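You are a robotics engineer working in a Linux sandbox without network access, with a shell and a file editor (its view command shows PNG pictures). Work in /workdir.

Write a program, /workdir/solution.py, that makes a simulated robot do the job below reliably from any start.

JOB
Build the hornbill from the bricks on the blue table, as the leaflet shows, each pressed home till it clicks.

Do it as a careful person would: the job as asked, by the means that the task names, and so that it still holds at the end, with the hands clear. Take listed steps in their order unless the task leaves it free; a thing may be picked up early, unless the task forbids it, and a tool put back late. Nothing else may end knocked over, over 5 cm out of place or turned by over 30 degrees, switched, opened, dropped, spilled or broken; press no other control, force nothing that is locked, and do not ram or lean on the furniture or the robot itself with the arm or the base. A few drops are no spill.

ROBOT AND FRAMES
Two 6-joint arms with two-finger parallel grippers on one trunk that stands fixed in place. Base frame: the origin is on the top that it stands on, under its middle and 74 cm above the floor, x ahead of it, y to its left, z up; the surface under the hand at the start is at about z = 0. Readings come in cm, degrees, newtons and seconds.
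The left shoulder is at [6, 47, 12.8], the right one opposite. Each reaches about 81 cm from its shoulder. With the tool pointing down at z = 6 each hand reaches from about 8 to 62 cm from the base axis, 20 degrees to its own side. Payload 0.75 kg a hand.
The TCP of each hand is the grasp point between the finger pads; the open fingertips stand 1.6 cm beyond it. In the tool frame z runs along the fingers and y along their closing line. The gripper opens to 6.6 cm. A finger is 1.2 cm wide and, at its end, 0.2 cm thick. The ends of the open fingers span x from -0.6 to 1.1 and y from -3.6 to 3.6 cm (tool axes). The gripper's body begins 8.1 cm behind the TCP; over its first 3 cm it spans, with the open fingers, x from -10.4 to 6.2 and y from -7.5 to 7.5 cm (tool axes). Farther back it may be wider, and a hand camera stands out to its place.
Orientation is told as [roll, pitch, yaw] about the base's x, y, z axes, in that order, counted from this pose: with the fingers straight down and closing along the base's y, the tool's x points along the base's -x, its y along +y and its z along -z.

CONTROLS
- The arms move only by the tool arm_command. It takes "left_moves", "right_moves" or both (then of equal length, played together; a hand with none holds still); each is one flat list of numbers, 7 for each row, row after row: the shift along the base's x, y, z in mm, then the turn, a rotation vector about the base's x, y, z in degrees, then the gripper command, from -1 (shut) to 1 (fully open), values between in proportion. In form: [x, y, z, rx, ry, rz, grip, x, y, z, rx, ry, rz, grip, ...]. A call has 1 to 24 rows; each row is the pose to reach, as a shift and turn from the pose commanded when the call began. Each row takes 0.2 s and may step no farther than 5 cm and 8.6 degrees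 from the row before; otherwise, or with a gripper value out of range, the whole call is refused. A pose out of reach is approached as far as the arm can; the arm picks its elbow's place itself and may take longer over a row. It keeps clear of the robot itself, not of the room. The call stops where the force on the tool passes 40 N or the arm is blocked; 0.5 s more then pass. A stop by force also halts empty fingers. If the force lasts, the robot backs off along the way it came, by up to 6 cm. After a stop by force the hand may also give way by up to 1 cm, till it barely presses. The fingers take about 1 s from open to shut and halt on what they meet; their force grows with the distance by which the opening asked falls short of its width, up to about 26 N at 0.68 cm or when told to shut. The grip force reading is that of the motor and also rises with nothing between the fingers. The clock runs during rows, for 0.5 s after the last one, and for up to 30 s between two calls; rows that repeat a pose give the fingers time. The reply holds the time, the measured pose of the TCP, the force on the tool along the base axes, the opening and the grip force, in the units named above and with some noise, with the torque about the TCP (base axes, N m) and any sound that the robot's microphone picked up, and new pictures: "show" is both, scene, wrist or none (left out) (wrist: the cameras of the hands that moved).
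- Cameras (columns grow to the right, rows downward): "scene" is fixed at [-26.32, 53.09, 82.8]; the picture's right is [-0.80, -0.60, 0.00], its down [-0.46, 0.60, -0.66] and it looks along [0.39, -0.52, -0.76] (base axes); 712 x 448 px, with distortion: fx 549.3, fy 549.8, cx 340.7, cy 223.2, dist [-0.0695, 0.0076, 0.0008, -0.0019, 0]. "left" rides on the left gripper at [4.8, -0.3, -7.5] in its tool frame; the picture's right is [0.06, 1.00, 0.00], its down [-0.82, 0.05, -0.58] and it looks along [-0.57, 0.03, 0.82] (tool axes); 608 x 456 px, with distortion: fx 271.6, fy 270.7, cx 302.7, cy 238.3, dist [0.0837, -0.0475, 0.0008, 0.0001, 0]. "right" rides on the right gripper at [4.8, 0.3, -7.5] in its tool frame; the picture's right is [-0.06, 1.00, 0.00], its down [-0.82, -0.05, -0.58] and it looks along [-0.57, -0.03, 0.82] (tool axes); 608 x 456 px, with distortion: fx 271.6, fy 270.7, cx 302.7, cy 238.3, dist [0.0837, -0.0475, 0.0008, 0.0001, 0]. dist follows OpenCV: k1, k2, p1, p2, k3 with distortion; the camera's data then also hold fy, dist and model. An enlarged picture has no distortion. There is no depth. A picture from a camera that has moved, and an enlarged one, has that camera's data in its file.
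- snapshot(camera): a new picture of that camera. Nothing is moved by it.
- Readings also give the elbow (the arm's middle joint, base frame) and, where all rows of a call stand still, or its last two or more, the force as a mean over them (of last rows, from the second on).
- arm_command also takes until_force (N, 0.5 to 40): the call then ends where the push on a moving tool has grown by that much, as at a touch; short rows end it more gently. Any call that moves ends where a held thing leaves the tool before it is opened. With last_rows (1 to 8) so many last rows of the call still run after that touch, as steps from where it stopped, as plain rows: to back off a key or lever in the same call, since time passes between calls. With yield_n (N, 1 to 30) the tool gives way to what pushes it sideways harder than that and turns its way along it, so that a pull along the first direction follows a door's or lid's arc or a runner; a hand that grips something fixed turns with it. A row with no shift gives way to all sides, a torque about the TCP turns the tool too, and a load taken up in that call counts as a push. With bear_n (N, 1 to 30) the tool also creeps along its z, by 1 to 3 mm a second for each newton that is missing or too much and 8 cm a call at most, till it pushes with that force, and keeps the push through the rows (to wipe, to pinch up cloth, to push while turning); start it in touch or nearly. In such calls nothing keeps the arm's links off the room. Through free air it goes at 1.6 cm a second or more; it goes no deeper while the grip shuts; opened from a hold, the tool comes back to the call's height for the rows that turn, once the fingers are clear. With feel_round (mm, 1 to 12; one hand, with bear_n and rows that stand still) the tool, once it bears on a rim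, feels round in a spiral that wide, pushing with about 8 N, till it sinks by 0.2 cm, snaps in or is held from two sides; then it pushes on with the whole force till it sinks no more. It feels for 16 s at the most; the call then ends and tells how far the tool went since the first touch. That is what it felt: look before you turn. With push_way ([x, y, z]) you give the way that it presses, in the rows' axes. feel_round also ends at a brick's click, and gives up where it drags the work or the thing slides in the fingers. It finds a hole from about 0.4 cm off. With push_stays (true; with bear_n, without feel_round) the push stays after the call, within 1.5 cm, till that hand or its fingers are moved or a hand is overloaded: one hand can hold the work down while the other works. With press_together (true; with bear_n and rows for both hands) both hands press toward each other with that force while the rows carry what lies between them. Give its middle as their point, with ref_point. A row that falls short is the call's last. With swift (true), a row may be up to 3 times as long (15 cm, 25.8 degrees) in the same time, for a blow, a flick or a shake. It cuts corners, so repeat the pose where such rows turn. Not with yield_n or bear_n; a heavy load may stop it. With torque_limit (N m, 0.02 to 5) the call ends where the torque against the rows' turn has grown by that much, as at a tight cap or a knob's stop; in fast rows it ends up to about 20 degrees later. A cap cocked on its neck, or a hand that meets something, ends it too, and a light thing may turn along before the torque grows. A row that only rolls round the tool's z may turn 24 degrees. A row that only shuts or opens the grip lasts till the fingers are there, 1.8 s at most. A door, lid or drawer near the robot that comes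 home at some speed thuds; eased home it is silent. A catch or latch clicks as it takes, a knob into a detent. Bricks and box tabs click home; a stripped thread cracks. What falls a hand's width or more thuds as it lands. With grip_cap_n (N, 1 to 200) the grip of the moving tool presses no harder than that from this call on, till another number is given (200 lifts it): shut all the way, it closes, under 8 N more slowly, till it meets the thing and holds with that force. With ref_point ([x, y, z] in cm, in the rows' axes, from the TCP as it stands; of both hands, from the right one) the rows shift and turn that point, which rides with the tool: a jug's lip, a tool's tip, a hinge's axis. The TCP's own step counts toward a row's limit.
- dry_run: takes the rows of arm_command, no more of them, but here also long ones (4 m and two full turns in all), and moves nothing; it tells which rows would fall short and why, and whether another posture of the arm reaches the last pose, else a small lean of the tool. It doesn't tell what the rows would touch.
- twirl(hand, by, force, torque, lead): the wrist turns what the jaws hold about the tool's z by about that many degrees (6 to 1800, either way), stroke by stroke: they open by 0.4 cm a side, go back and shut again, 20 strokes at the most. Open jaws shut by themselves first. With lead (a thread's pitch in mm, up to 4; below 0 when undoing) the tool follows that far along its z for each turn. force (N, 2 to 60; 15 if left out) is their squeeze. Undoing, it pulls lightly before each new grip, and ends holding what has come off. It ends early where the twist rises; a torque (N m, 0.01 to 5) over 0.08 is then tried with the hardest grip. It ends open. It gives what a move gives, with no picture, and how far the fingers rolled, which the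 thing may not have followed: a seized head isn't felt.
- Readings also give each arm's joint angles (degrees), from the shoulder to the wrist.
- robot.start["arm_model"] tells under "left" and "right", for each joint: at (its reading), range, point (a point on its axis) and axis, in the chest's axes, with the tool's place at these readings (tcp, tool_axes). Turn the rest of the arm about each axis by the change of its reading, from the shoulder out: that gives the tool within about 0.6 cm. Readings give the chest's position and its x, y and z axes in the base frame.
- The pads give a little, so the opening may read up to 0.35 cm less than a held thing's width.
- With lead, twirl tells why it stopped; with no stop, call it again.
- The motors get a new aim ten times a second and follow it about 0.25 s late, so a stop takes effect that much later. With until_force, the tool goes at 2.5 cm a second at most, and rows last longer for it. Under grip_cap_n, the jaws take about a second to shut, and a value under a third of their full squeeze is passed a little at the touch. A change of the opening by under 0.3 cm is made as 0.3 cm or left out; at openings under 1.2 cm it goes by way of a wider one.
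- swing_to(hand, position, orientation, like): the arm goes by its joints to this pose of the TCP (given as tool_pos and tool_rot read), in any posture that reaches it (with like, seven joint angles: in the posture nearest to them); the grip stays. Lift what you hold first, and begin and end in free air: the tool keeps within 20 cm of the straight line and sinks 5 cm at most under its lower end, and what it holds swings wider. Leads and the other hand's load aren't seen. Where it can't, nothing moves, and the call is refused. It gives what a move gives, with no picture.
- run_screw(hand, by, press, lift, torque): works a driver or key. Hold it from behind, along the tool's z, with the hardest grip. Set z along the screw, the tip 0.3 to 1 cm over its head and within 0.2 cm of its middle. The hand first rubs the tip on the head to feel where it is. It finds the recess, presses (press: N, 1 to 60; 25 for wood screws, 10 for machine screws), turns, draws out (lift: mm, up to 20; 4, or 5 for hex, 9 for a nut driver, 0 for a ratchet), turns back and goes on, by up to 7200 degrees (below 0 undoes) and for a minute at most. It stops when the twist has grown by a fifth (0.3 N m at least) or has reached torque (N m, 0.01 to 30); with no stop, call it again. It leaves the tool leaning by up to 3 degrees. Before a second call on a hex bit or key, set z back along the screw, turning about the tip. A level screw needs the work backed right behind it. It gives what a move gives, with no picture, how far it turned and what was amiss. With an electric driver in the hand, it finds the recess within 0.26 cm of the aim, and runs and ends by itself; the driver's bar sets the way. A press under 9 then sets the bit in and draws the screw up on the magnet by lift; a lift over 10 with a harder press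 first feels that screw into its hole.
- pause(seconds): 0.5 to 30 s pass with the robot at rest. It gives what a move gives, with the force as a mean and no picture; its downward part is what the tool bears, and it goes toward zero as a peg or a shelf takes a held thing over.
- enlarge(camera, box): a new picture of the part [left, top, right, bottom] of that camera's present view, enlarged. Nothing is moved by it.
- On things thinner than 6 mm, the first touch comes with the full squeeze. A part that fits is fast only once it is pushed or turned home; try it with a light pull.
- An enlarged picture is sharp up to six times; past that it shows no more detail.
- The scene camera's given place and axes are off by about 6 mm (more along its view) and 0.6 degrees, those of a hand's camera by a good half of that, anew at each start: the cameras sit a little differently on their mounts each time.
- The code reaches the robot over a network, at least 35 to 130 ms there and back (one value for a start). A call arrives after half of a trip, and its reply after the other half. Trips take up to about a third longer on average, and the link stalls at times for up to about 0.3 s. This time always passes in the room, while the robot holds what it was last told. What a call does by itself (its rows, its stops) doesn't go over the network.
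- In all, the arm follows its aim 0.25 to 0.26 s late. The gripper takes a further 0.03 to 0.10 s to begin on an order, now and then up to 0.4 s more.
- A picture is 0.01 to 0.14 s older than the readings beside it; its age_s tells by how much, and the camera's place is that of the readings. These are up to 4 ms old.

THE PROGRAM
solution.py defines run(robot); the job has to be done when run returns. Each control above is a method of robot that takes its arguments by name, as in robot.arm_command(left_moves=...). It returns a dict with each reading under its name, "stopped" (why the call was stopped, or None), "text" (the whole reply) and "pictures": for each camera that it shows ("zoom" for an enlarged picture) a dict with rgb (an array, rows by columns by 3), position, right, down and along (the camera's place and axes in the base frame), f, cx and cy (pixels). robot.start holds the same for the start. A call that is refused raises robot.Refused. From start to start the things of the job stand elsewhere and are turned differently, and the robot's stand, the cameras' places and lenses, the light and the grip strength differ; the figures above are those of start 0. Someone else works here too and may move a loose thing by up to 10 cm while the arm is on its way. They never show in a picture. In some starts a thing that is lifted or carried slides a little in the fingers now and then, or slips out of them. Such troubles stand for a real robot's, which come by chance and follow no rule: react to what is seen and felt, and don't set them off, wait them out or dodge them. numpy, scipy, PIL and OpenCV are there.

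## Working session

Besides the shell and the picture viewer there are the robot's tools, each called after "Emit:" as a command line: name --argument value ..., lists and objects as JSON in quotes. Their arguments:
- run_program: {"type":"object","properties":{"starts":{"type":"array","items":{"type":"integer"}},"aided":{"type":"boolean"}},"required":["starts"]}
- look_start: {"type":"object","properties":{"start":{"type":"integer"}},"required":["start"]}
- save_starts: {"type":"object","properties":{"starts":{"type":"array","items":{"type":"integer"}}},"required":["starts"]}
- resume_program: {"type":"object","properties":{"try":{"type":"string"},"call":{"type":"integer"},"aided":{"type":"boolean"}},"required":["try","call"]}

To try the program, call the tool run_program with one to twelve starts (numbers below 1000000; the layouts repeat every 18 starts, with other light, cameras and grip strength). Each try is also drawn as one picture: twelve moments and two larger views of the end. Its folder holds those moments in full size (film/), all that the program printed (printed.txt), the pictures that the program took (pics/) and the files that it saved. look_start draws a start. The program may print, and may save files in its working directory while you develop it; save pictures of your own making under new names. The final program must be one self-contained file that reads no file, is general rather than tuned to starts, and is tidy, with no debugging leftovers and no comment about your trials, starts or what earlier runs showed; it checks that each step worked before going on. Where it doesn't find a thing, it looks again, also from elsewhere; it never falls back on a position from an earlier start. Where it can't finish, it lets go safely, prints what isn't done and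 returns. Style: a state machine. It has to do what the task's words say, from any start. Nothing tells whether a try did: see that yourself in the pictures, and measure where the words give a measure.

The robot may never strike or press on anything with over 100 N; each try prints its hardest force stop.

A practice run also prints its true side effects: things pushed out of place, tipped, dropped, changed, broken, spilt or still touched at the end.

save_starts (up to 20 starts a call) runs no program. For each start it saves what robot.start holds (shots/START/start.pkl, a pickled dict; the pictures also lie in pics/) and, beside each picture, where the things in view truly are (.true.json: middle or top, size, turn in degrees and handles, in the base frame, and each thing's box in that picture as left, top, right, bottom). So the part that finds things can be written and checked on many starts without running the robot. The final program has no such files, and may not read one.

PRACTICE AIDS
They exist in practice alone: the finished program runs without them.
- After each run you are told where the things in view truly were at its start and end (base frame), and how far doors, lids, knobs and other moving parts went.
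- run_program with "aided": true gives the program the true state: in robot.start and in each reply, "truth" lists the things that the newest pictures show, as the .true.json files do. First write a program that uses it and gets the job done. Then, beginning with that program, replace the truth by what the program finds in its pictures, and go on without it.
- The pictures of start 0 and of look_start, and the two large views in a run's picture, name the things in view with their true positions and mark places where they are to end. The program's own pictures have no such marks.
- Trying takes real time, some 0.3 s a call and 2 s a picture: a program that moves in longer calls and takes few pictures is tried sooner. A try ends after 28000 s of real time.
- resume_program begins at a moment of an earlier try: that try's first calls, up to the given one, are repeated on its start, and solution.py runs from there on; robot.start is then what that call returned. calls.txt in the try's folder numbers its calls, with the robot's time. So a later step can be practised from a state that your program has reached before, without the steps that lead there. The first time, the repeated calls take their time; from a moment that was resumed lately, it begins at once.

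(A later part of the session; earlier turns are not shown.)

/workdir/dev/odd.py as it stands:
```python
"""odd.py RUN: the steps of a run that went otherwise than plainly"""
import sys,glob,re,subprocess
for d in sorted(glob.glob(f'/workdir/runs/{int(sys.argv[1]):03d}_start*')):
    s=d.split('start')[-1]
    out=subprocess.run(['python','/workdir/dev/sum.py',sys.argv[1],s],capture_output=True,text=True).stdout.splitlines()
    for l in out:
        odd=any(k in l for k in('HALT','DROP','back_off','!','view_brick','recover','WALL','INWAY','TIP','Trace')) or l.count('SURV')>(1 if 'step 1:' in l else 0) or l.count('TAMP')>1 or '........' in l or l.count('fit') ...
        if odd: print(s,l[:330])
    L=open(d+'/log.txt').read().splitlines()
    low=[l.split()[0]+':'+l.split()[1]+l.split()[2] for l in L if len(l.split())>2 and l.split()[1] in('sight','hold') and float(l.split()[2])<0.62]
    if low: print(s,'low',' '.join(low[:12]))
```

Emit:
run_program --starts '[179,180,181,182,183,184,185,186,187,188,189,190]'

```text
start 179: the program ran to its end; ended at 951 s after 672 calls; force stops 0; side effects: none; picture: runs/047_start179/film.png
truly, at the start (base frame, cm): green base plate middle [30.5, -4.0, 0.5], turned -45.0 degrees; brown two-by-four brick middle [18.4, -33.0, 1.2], turned -101.0 degrees; white two-by-two sloped brick middle [7.6, 3.9, 1.2], turned -104.0 degrees; white two-by-three brick middle [29.9, -19.1, 1.2], turned 11.0 degrees; black two-by-two sloped brick middle [29.7, 16.3, 1.2], turned -173.0 degrees; black two-by-two brick middle [11.1, 30.9, 1.2], turned -47.0 degrees; black two-by-two brick middle [24.5, -33.0, 1.2], turned -138.0 degrees; yellow two-by-three sloped brick middle [3.5, -20.9, 1.2], turned -65.0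 degrees; red two-by-two sloped brick middle [19.4, 7.2, 1.2], turned 97.0 degrees; leaflet middle [53.8, -6.5, 13.3], turned -95.0 degrees
truly, at the end (base frame, cm): green base plate middle [28.6, -6.8, 0.5], turned -41.0 degrees; brown two-by-four brick middle [28.6, -6.8, 1.8], turned -41.0 degrees; white two-by-two sloped brick middle [32.2, -9.9, 1.8], turned -41.0 degrees; white two-by-three brick middle [28.0, -6.3, 3.7], turned 139.0 degrees; black two-by-two sloped brick middle [31.0, -8.9, 3.7], turned -41.0 degrees; black two-by-two brick middle [28.6, -6.8, 7.6], turned 139.0 degrees; black two-by-two sloped brick middle [29.8, -7.8, 5.7], turned -41.0 degrees; black two-by-two brick middle [27.4, -5.7, 5.7], turned -41.0 degrees; yellow two-by-three sloped brick middle [25.6, -4.1, 7.6], turned 139.0 degrees; red two-by-two sloped brick middle [27.4, -5.7, 9.5], turned -41.0 degrees
The hornbill is built.
real 1206 cpu 131 strokes 38 halts 0

start 180: the program ran to its end; ended at 680 s after 468 calls; force stops 0; side effects: none; picture: runs/047_start180/film.png
truly, at the start (base frame, cm): green base plate middle [28.7, -2.1, 0.5], turned -145.0 degrees; brown two-by-four brick middle [38.6, -30.2, 1.2], turned -21.0 degrees; white two-by-two sloped brick middle [1.9, -10.5, 1.2], turned -38.0 degrees; white two-by-three brick middle [12.4, -9.3, 1.2], turned -148.0 degrees; black two-by-two sloped brick middle [9.3, 9.8, 1.2], turned -13.0 degrees; black two-by-two brick middle [2.1, 28.0, 1.2], turned 93.0 degrees; black two-by-two sloped brick middle [20.7, 30.6, 1.2], turned 0.0 degrees; black two-by-two brick middle [22.6, -25.5, 1.2], turned 52.0 degrees; yellow two-by-three sloped brick middle [28.3, 13.9, 1.2],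 turned -34.0 degrees; red two-by-two sloped brick middle [17.3, 1.5, 1.2], turned -65.0 degrees; leaflet middle [55.6, -4.7, 13.3], turned -90.0 degrees
truly, at the end (base frame, cm): green base plate middle [27.0, -1.5, 0.5], turned -147.0 degrees; brown two-by-four brick middle [27.0, -1.5, 1.8], turned -147.0 degrees; white two-by-two sloped brick middle [23.0, -4.1, 1.8], turned -147.0 degrees; white two-by-three brick middle [27.7, -1.0, 3.7], turned -147.0 degrees; black two-by-two sloped brick middle [25.7, -2.3, 5.7], turned -147.0 degrees; black two-by-two brick middle [27.0, -1.5, 7.6], turned -57.0 degrees; black two-by-two sloped brick middle [24.3, -3.2, 3.7], turned -147.0 degrees; black two-by-two brick middle [28.3, -0.6, 5.7], turned 33.0 degrees; yellow two-by-three sloped brick middle [30.4, 0.7, 7.6], turned 33.0 degrees; red two-by-two sloped brick middle [28.3, -0.6, 9.5], turned -147.0 degrees
The hornbill is built.
real 972 cpu 97 strokes 49 halts 0

start 181: the program ran to its end; ended at 776 s after 517 calls; force stops 0; side effects: none; picture: runs/047_start181/film.png
truly, at the start (base frame, cm): green base plate middle [13.9, 6.8, 0.5], turned 102.0 degrees; brown two-by-four brick middle [22.2, 23.3, 1.2], turned -127.0 degrees; white two-by-two sloped brick middle [11.4, -31.8, 1.2], turned -163.0 degrees; white two-by-three brick middle [9.4, 18.9, 1.2], turned 134.0 degrees; black two-by-two sloped brick middle [33.9, -1.9, 1.2], turned -150.0 degrees; black two-by-two brick middle [16.8, -26.4, 1.2], turned 176.0 degrees; black two-by-two sloped brick middle [11.7, -20.7, 1.2], turned 10.0 degrees; black two-by-two brick middle [18.1, -12.5, 1.2], turned -133.0 degrees; yellow two-by-three sloped brick middle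 [14.1, 31.3, 1.2], turned -25.0 degrees
truly, at the end (base frame, cm): green base plate middle [13.1, 5.9, 0.5], turned 102.0 degrees; brown two-by-four brick middle [13.1, 5.9, 1.8], turned 102.0 degrees; white two-by-two sloped brick middle [14.2, 1.2, 1.8], turned -78.0 degrees; black two-by-two sloped brick middle [13.5, 4.4, 5.7], turned -78.0 degrees; black two-by-two sloped brick middle [13.8, 2.8, 3.7], turned -78.0 degrees; black two-by-two brick middle [13.1, 5.9, 7.6], turned 102.0 degrees; yellow two-by-three sloped brick middle [12.3, 9.8, 7.6], turned 102.0 degrees; red two-by-two sloped brick middle [12.8, 7.5, 9.5], turned -78.0 degrees
The hornbill is built.
real 990 cpu 63 strokes 45 halts 0

start 182: the program ran to its end; ended at 625 s after 416 calls; force stops 0; side effects: none; picture: runs/047_start182/film.png
truly, at the start (base frame, cm): green base plate middle [16.0, 3.5, 0.5], turned -17.0 degrees; brown two-by-four brick middle [36.9, -30.4, 1.2], turned 65.0 degrees; white two-by-two sloped brick middle [28.5, 4.2, 1.2], turned 105.0 degrees; white two-by-three brick middle [4.4, -11.1, 1.2], turned 144.0 degrees; black two-by-two sloped brick middle [27.3, 18.8, 1.2], turned 77.0 degrees; black two-by-two brick middle [33.1, 13.9, 1.2], turned -66.0 degrees; black two-by-two sloped brick middle [27.4, -4.5, 1.2], turned 38.0 degrees; black two-by-two brick middle [34.5, -10.5, 1.2], turned -108.0 degrees; yellow two-by-three sloped brick middle [18.7, -21.2, 1.2], turned 89.0 degrees; red two-by-two sloped brick middle [9.3, 19.7, 1.2], turned 140.0 degrees; leaflet middle [53.6, -14.6, 13.3], turned -91.0 degrees
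truly, at the end (base frame, cm): green base plate middle [15.1, 2.0, 0.5], turned -18.0 degrees; brown two-by-four brick middle [15.1, 2.0, 1.8], turned -18.0 degrees; white two-by-two sloped brick middle [19.6, 0.5, 1.8], turned -18.0 degrees; white two-by-three brick middle [14.3, 2.3, 3.7], turned -18.0 degrees; black two-by-two sloped brick middle [16.6, 1.5, 5.7], turned -18.0 degrees; black two-by-two brick middle [15.1, 2.0, 7.6], turned -108.0 degrees; black two-by-two sloped brick middle [18.1, 1.0, 3.7], turned -18.0 degrees; black two-by-two brick middle [13.5, 2.5, 5.7], turned -18.0 degrees; yellow two-by-three sloped brick middle [11.3, 3.3, 7.6], turned 162.0 degrees; red two-by-two sloped brick middle [13.5, 2.5, 9.5], turned -18.0 degrees
The hornbill is built.
real 804 cpu 65 strokes 38 halts 0

start 183: the program ran to its end; ended at 810 s after 597 calls; force stops 0; side effects: none; picture: runs/047_start183/film.png
truly, at the start (base frame, cm): green base plate middle [19.3, 4.5, 0.5], turned 37.0 degrees; brown two-by-four brick middle [14.0, -22.7, 1.2], turned -155.0 degrees; white two-by-two sloped brick middle [8.4, -6.8, 1.2], turned -141.0 degrees; white two-by-three brick middle [24.7, -7.7, 1.2], turned 99.0 degrees; black two-by-two sloped brick middle [4.9, 34.1, 1.2], turned 54.0 degrees; black two-by-two brick middle [7.1, 9.4, 1.2], turned 59.0 degrees; black two-by-two sloped brick middle [34.1, 16.4, 1.2], turned -147.0 degrees; black two-by-two brick middle [3.5, -27.0, 1.2], turned 142.0 degrees; yellow two-by-three sloped brick middle [18.6, -32.3, 1.2], turned 48.0 degrees; red two-by-two sloped brick middle [-1.8, 11.7, 1.2], turned 72.0 degrees; leaflet middle [45.8, -10.6, 13.3], turned -86.0 degrees
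truly, at the end (base frame, cm): green base plate middle [18.7, 2.4, 0.5], turned 36.0 degrees; brown two-by-four brick middle [18.8, 2.4, 1.8], turned 36.0 degrees; white two-by-two sloped brick middle [14.9, -0.5, 1.8], turned -144.0 degrees; white two-by-three brick middle [19.4, 2.8, 3.7], turned 36.0 degrees; black two-by-two sloped brick middle [17.5, 1.4, 5.7], turned -144.0 degrees; black two-by-two brick middle [18.8, 2.3, 7.6], turned -144.0 degrees; black two-by-two sloped brick middle [16.2, 0.5, 3.7], turned -144.0 degrees; black two-by-two brick middle [20.0, 3.3, 5.7], turned 126.0 degrees; yellow two-by-three sloped brick middle [22.0, 4.7, 7.6], turned 36.0 degrees; red two-by-two sloped brick middle [20.1, 3.3, 9.5], turned -144.0 degrees
The hornbill is built.
real 1100 cpu 111 strokes 48 halts 0

start 184: the program ran to its end; ended at 686 s after 521 calls; force stops 0; side effects: none; picture: runs/047_start184/film.png
truly, at the start (base frame, cm): green base plate middle [22.9, -11.5, 0.5], turned -110.0 degrees; brown two-by-four brick middle [33.6, -15.6, 1.2], turned 72.0 degrees; white two-by-two sloped brick middle [29.8, 1.0, 1.2], turned -139.0 degrees; white two-by-three brick middle [27.7, -40.0, 1.2], turned 31.0 degrees; black two-by-two sloped brick middle [19.0, 11.2, 1.2], turned 5.0 degrees; black two-by-two brick middle [22.1, 2.0, 1.2], turned 145.0 degrees; black two-by-two sloped brick middle [30.4, 12.0, 1.2], turned -51.0 degrees; black two-by-two brick middle [21.6, -33.0, 1.2], turned -25.0 degrees; yellow two-by-three sloped brick middle [5.1, -11.1, 1.2], turned 15.0 degrees; red two-by-two sloped brick middle [8.0, 26.3, 1.2], turned 12.0 degrees; leaflet middle [50.2, -4.7, 13.3], turned -90.0 degrees
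truly, at the end (base frame, cm): green base plate middle [21.3, -14.6, 0.5], turned -109.0 degrees; brown two-by-four brick middle [21.2, -14.6, 1.8], turned 71.0 degrees; white two-by-two sloped brick middle [19.7, -19.1, 1.8], turned -109.0 degrees; white two-by-three brick middle [21.5, -13.8, 3.7], turned 71.0 degrees; black two-by-two sloped brick middle [20.2, -17.6, 3.7], turned -109.0 degrees; black two-by-two brick middle [21.7, -13.0, 5.7], turned 161.0 degrees; black two-by-two sloped brick middle [20.7, -16.1, 5.7], turned -109.0 degrees; black two-by-two brick middle [21.2, -14.6, 7.6], turned -19.0 degrees; yellow two-by-three sloped brick middle [22.5, -10.8, 7.6], turned 72.0 degrees; red two-by-two sloped brick middle [21.7, -13.0, 9.5], turned -109.0 degrees
The hornbill is built.
real 914 cpu 61 strokes 46 halts 0

start 185: the program ran to its end; ended at 755 s after 571 calls; force stops 0; side effects: none; picture: runs/047_start185/film.png
truly, at the start (base frame, cm): green base plate middle [21.8, 6.4, 0.5], turned -114.0 degrees; brown two-by-four brick middle [14.9, -12.9, 1.2], turned 94.0 degrees; white two-by-two sloped brick middle [22.7, 27.1, 1.2], turned -150.0 degrees; white two-by-three brick middle [22.9, -12.0, 1.2], turned 101.0 degrees; black two-by-two sloped brick middle [19.2, 36.3, 1.2], turned -96.0 degrees; black two-by-two brick middle [9.9, 19.3, 1.2], turned 33.0 degrees; black two-by-two sloped brick middle [34.1, 22.0, 1.2], turned -171.0 degrees; black two-by-two brick middle [-0.7, -10.0, 1.2], turned -118.0 degrees; yellow two-by-three sloped brick middle [33.6, -26.0, 1.2], turned -117.0 degrees; red two-by-two sloped brick middle [9.5, 24.9, 1.2], turned 96.0 degrees; leaflet middle [53.6, 2.6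, 13.3], turned -86.0 degrees
truly, at the end (base frame, cm): green base plate middle [20.5, 10.9, 0.5], turned -118.0 degrees; white two-by-two sloped brick middle [18.2, 6.7, 1.8], turned -118.0 degrees; white two-by-three brick middle [20.9, 11.7, 3.7], turned -118.0 degrees; black two-by-two sloped brick middle [19.7, 9.5, 5.7], turned -118.0 degrees; black two-by-two sloped brick middle [19.0, 8.1, 3.7], turned -118.0 degrees; black two-by-two brick middle [20.5, 11.0, 7.6], turned 62.0 degrees; yellow two-by-three sloped brick middle [22.4, 14.5, 7.6], turned 62.0 degrees; red two-by-two sloped brick middle [21.2, 12.4, 9.5], turned -118.0 degrees
The hornbill is built.
real 976 cpu 77 strokes 39 halts 0

start 186: the program ran to its end; ended at 692 s after 472 calls; force stops 0; side effects: none; picture: runs/047_start186/film.png
truly, at the start (base frame, cm): green base plate middle [29.8, -4.7, 0.5], turned -10.0 degrees; brown two-by-four brick middle [22.2, -36.5, 1.2], turned 127.0 degrees; white two-by-two sloped brick middle [34.4, -16.2, 1.2], turned 95.0 degrees; white two-by-three brick middle [26.3, -21.0, 1.2], turned -166.0 degrees; black two-by-two sloped brick middle [27.8, 26.4, 1.2], turned 126.0 degrees; black two-by-two brick middle [24.4, 7.9, 1.2], turned -43.0 degrees; black two-by-two sloped brick middle [15.6, -6.8, 1.2], turned 20.0 degrees; black two-by-two brick middle [17.9, 2.3, 1.2], turned 107.0 degrees; yellow two-by-three sloped brick middle [13.7, -26.9, 1.2], turned -11.0 degrees; red two-by-two sloped brick middle [8.6, -10.8, 1.2], turned -117.0 degrees; leaflet middle [53.6, -11.5, 13.3], turned -99.0 degrees
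truly, at the end (base frame, cm): green base plate middle [28.0, -8.3, 0.5], turned -7.0 degrees; brown two-by-four brick middle [28.0, -8.3, 1.8], turned 173.0 degrees; white two-by-two sloped brick middle [32.7, -8.9, 1.8], turned -7.0 degrees; white two-by-three brick middle [27.2, -8.2, 3.7], turned -7.0 degrees; black two-by-two sloped brick middle [29.5, -8.5, 5.7], turned -7.0 degrees; black two-by-two brick middle [28.0, -8.3, 7.6], turned 173.0 degrees; black two-by-two sloped brick middle [31.1, -8.7, 3.7], turned -7.0 degrees; black two-by-two brick middle [26.4, -8.1, 5.7], turned -97.0 degrees; yellow two-by-three sloped brick middle [24.0, -7.8, 7.6], turned 173.0 degrees; red two-by-two sloped brick middle [26.4, -8.1, 9.5], turned -7.0 degrees
The hornbill is built.
real 923 cpu 56 strokes 49 halts 0

start 187: the program ran to its end; ended at 734 s after 511 calls; force stops 0; side effects: none; picture: runs/047_start187/film.png
truly, at the start (base frame, cm): green base plate middle [17.3, -11.1, 0.5], turned -125.0 degrees; brown two-by-four brick middle [34.5, -17.2, 1.2], turned -148.0 degrees; white two-by-two sloped brick middle [39.4, 5.8, 1.2], turned 105.0 degrees; white two-by-three brick middle [29.3, -5.6, 1.2], turned 16.0 degrees; black two-by-two sloped brick middle [35.4, 29.0, 1.2], turned -127.0 degrees; black two-by-two brick middle [35.7, 11.3, 1.2], turned 169.0 degrees; black two-by-two sloped brick middle [17.9, 2.7, 1.2], turned 85.0 degrees; black two-by-two brick middle [34.7, -26.0, 1.2], turned 156.0 degrees; yellow two-by-three sloped brick middle [3.1, -19.7, 1.2], turned 138.0 degrees; red two-by-two sloped brick middle [32.8, 16.8, 1.2], turned 159.0 degrees; leaflet middle [61.9, 5.3, 13.3], turned -88.0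 degrees
truly, at the end (base frame, cm): green base plate middle [16.7, -14.2, 0.5], turned -123.0 degrees; brown two-by-four brick middle [16.7, -14.2, 1.8], turned -123.0 degrees; white two-by-two sloped brick middle [14.1, -18.2, 1.8], turned -123.0 degrees; white two-by-three brick middle [17.1, -13.5, 3.7], turned 57.0 degrees; black two-by-two sloped brick middle [15.8, -15.5, 5.7], turned -123.0 degrees; black two-by-two brick middle [16.7, -14.2, 7.6], turned -33.0 degrees; black two-by-two sloped brick middle [14.9, -16.9, 3.7], turned -123.0 degrees; black two-by-two brick middle [17.5, -12.8, 5.7], turned 147.0 degrees; yellow two-by-three sloped brick middle [18.8, -10.8, 7.6], turned 58.0 degrees; red two-by-two sloped brick middle [17.5, -12.8, 9.5], turned -123.0 degrees
The hornbill is built.
real 916 cpu 49 strokes 41 halts 0

start 188: the program ran to its end; ended at 810 s after 570 calls; force stops 0; side effects: none; picture: runs/047_start188/film.png
truly, at the start (base frame, cm): green base plate middle [26.1, 9.5, 0.5], turned -88.0 degrees; brown two-by-four brick middle [24.6, -31.7, 1.2], turned -32.0 degrees; white two-by-two sloped brick middle [21.9, 26.1, 1.2], turned -47.0 degrees; white two-by-three brick middle [12.4, -0.4, 1.2], turned -135.0 degrees; black two-by-two sloped brick middle [21.0, -9.9, 1.2], turned 126.0 degrees; black two-by-two brick middle [33.2, 19.6, 1.2], turned 144.0 degrees; black two-by-two sloped brick middle [35.2, 31.8, 1.2], turned -102.0 degrees; black two-by-two brick middle [36.7, -32.9, 1.2], turned 104.0 degrees; yellow two-by-three sloped brick middle [26.4, -23.0, 1.2], turned -98.0 degrees; red two-by-two sloped brick middle [14.2, 14.3, 1.2], turned 3.0 degrees; leaflet middle [58.9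, 2.0, 13.3], turned -78.0 degrees
truly, at the end (base frame, cm): green base plate middle [24.0, 13.2, 0.5], turned -89.0 degrees; brown two-by-four brick middle [24.0, 13.2, 1.8], turned 91.0 degrees; white two-by-two sloped brick middle [24.0, 8.4, 1.8], turned -90.0 degrees; white two-by-three brick middle [24.0, 14.0, 3.7], turned 90.0 degrees; black two-by-two sloped brick middle [24.0, 11.6, 5.7], turned -89.0 degrees; black two-by-two brick middle [24.0, 14.8, 5.7], turned -180.0 degrees; black two-by-two sloped brick middle [24.0, 10.0, 3.7], turned -89.0 degrees; black two-by-two brick middle [24.0, 13.2, 7.6], turned 0.0 degrees; yellow two-by-three sloped brick middle [24.0, 17.2, 7.6], turned 90.0 degrees; red two-by-two sloped brick middle [24.0, 14.8, 9.5], turned -90.0 degrees
The hornbill is built.
real 1046 cpu 61 strokes 51 halts 0

start 189: the program ran to its end; ended at 705 s after 518 calls; force stops 0; side effects: none; picture: runs/047_start189/film.png
truly, at the start (base frame, cm): green base plate middle [39.3, -6.1, 0.5], turned 124.0 degrees; brown two-by-four brick middle [23.3, -19.8, 1.2], turned 108.0 degrees; white two-by-two sloped brick middle [17.4, -0.4, 1.2], turned -141.0 degrees; white two-by-three brick middle [40.1, -23.0, 1.2], turned 174.0 degrees; black two-by-two sloped brick middle [19.1, 8.4, 1.2], turned -75.0 degrees; black two-by-two brick middle [26.2, 12.7, 1.2], turned 8.0 degrees; black two-by-two sloped brick middle [27.2, -3.1, 1.2], turned -95.0 degrees; black two-by-two brick middle [18.3, -29.0, 1.2], turned -126.0 degrees; yellow two-by-three sloped brick middle [28.8, 2.4, 1.2], turned 178.0 degrees; red two-by-two sloped brick middle [32.5, 25.2, 1.2], turned 73.0 degrees; leaflet middle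 [62.2, 6.5, 13.3], turned -92.0 degrees
truly, at the end (base frame, cm): green base plate middle [37.2, -8.6, 0.5], turned 128.0 degrees; brown two-by-four brick middle [37.2, -8.6, 1.8], turned 128.0 degrees; white two-by-two sloped brick middle [40.1, -12.4, 1.8], turned -52.0 degrees; white two-by-three brick middle [36.7, -8.0, 3.7], turned 128.0 degrees; black two-by-two brick middle [37.2, -8.7, 7.6], turned -52.0 degrees; black two-by-two sloped brick middle [39.1, -11.2, 3.7], turned -52.0 degrees; yellow two-by-three sloped brick middle [34.7, -5.5, 7.6], turned 128.0 degrees; red two-by-two sloped brick middle [36.2, -7.4, 9.5], turned -52.0 degrees
The hornbill is built.
real 918 cpu 63 strokes 38 halts 0

start 190: the program ran to its end; ended at 956 s after 674 calls; force stops 0; side effects: none; picture: runs/047_start190/film.png
truly, at the start (base frame, cm): green base plate middle [19.1, -8.2, 0.5], turned 20.0 degrees; brown two-by-four brick middle [19.5, -29.4, 1.2], turned 45.0 degrees; white two-by-two sloped brick middle [29.1, 2.8, 1.2], turned -97.0 degrees; white two-by-three brick middle [38.6, 0.1, 1.2], turned -76.0 degrees; black two-by-two sloped brick middle [32.3, 24.2, 1.2], turned 45.0 degrees; black two-by-two brick middle [24.4, 43.4, 1.2], turned -76.0 degrees; black two-by-two sloped brick middle [29.7, 9.1, 1.2], turned 31.0 degrees; black two-by-two brick middle [21.6, 15.0, 1.2], turned -44.0 degrees; yellow two-by-three sloped brick middle [16.6, 1.7, 1.2], turned -174.0 degrees; red two-by-two sloped brick middle [24.5, 27.6, 1.2], turned -41.0 degrees; leaflet middle [58.0, 10.0, 13.3], turned -85.0 degrees
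truly, at the end (base frame, cm): green base plate middle [18.2, -12.1, 0.5], turned 20.0 degrees; brown two-by-four brick middle [18.2, -12.1, 1.8], turned 20.0 degrees; white two-by-two sloped brick middle [13.7, -13.7, 1.8], turned -160.0 degrees; white two-by-three brick middle [18.9, -11.8, 3.7], turned -160.0 degrees; black two-by-two sloped brick middle [16.7, -12.6, 5.7], turned -160.0 degrees; black two-by-two brick middle [19.7, -11.5, 5.7], turned -70.0 degrees; black two-by-two sloped brick middle [15.2, -13.2, 3.7], turned -160.0 degrees; black two-by-two brick middle [18.2, -12.1, 7.6], turned 110.0 degrees; yellow two-by-three sloped brick middle [21.9, -10.7, 7.6], turned 20.0 degrees; red two-by-two sloped brick middle [19.7, -11.5, 9.5], turned -160.0 degrees
The hornbill is built.
real 1162 cpu 73 strokes 41 halts 0
```

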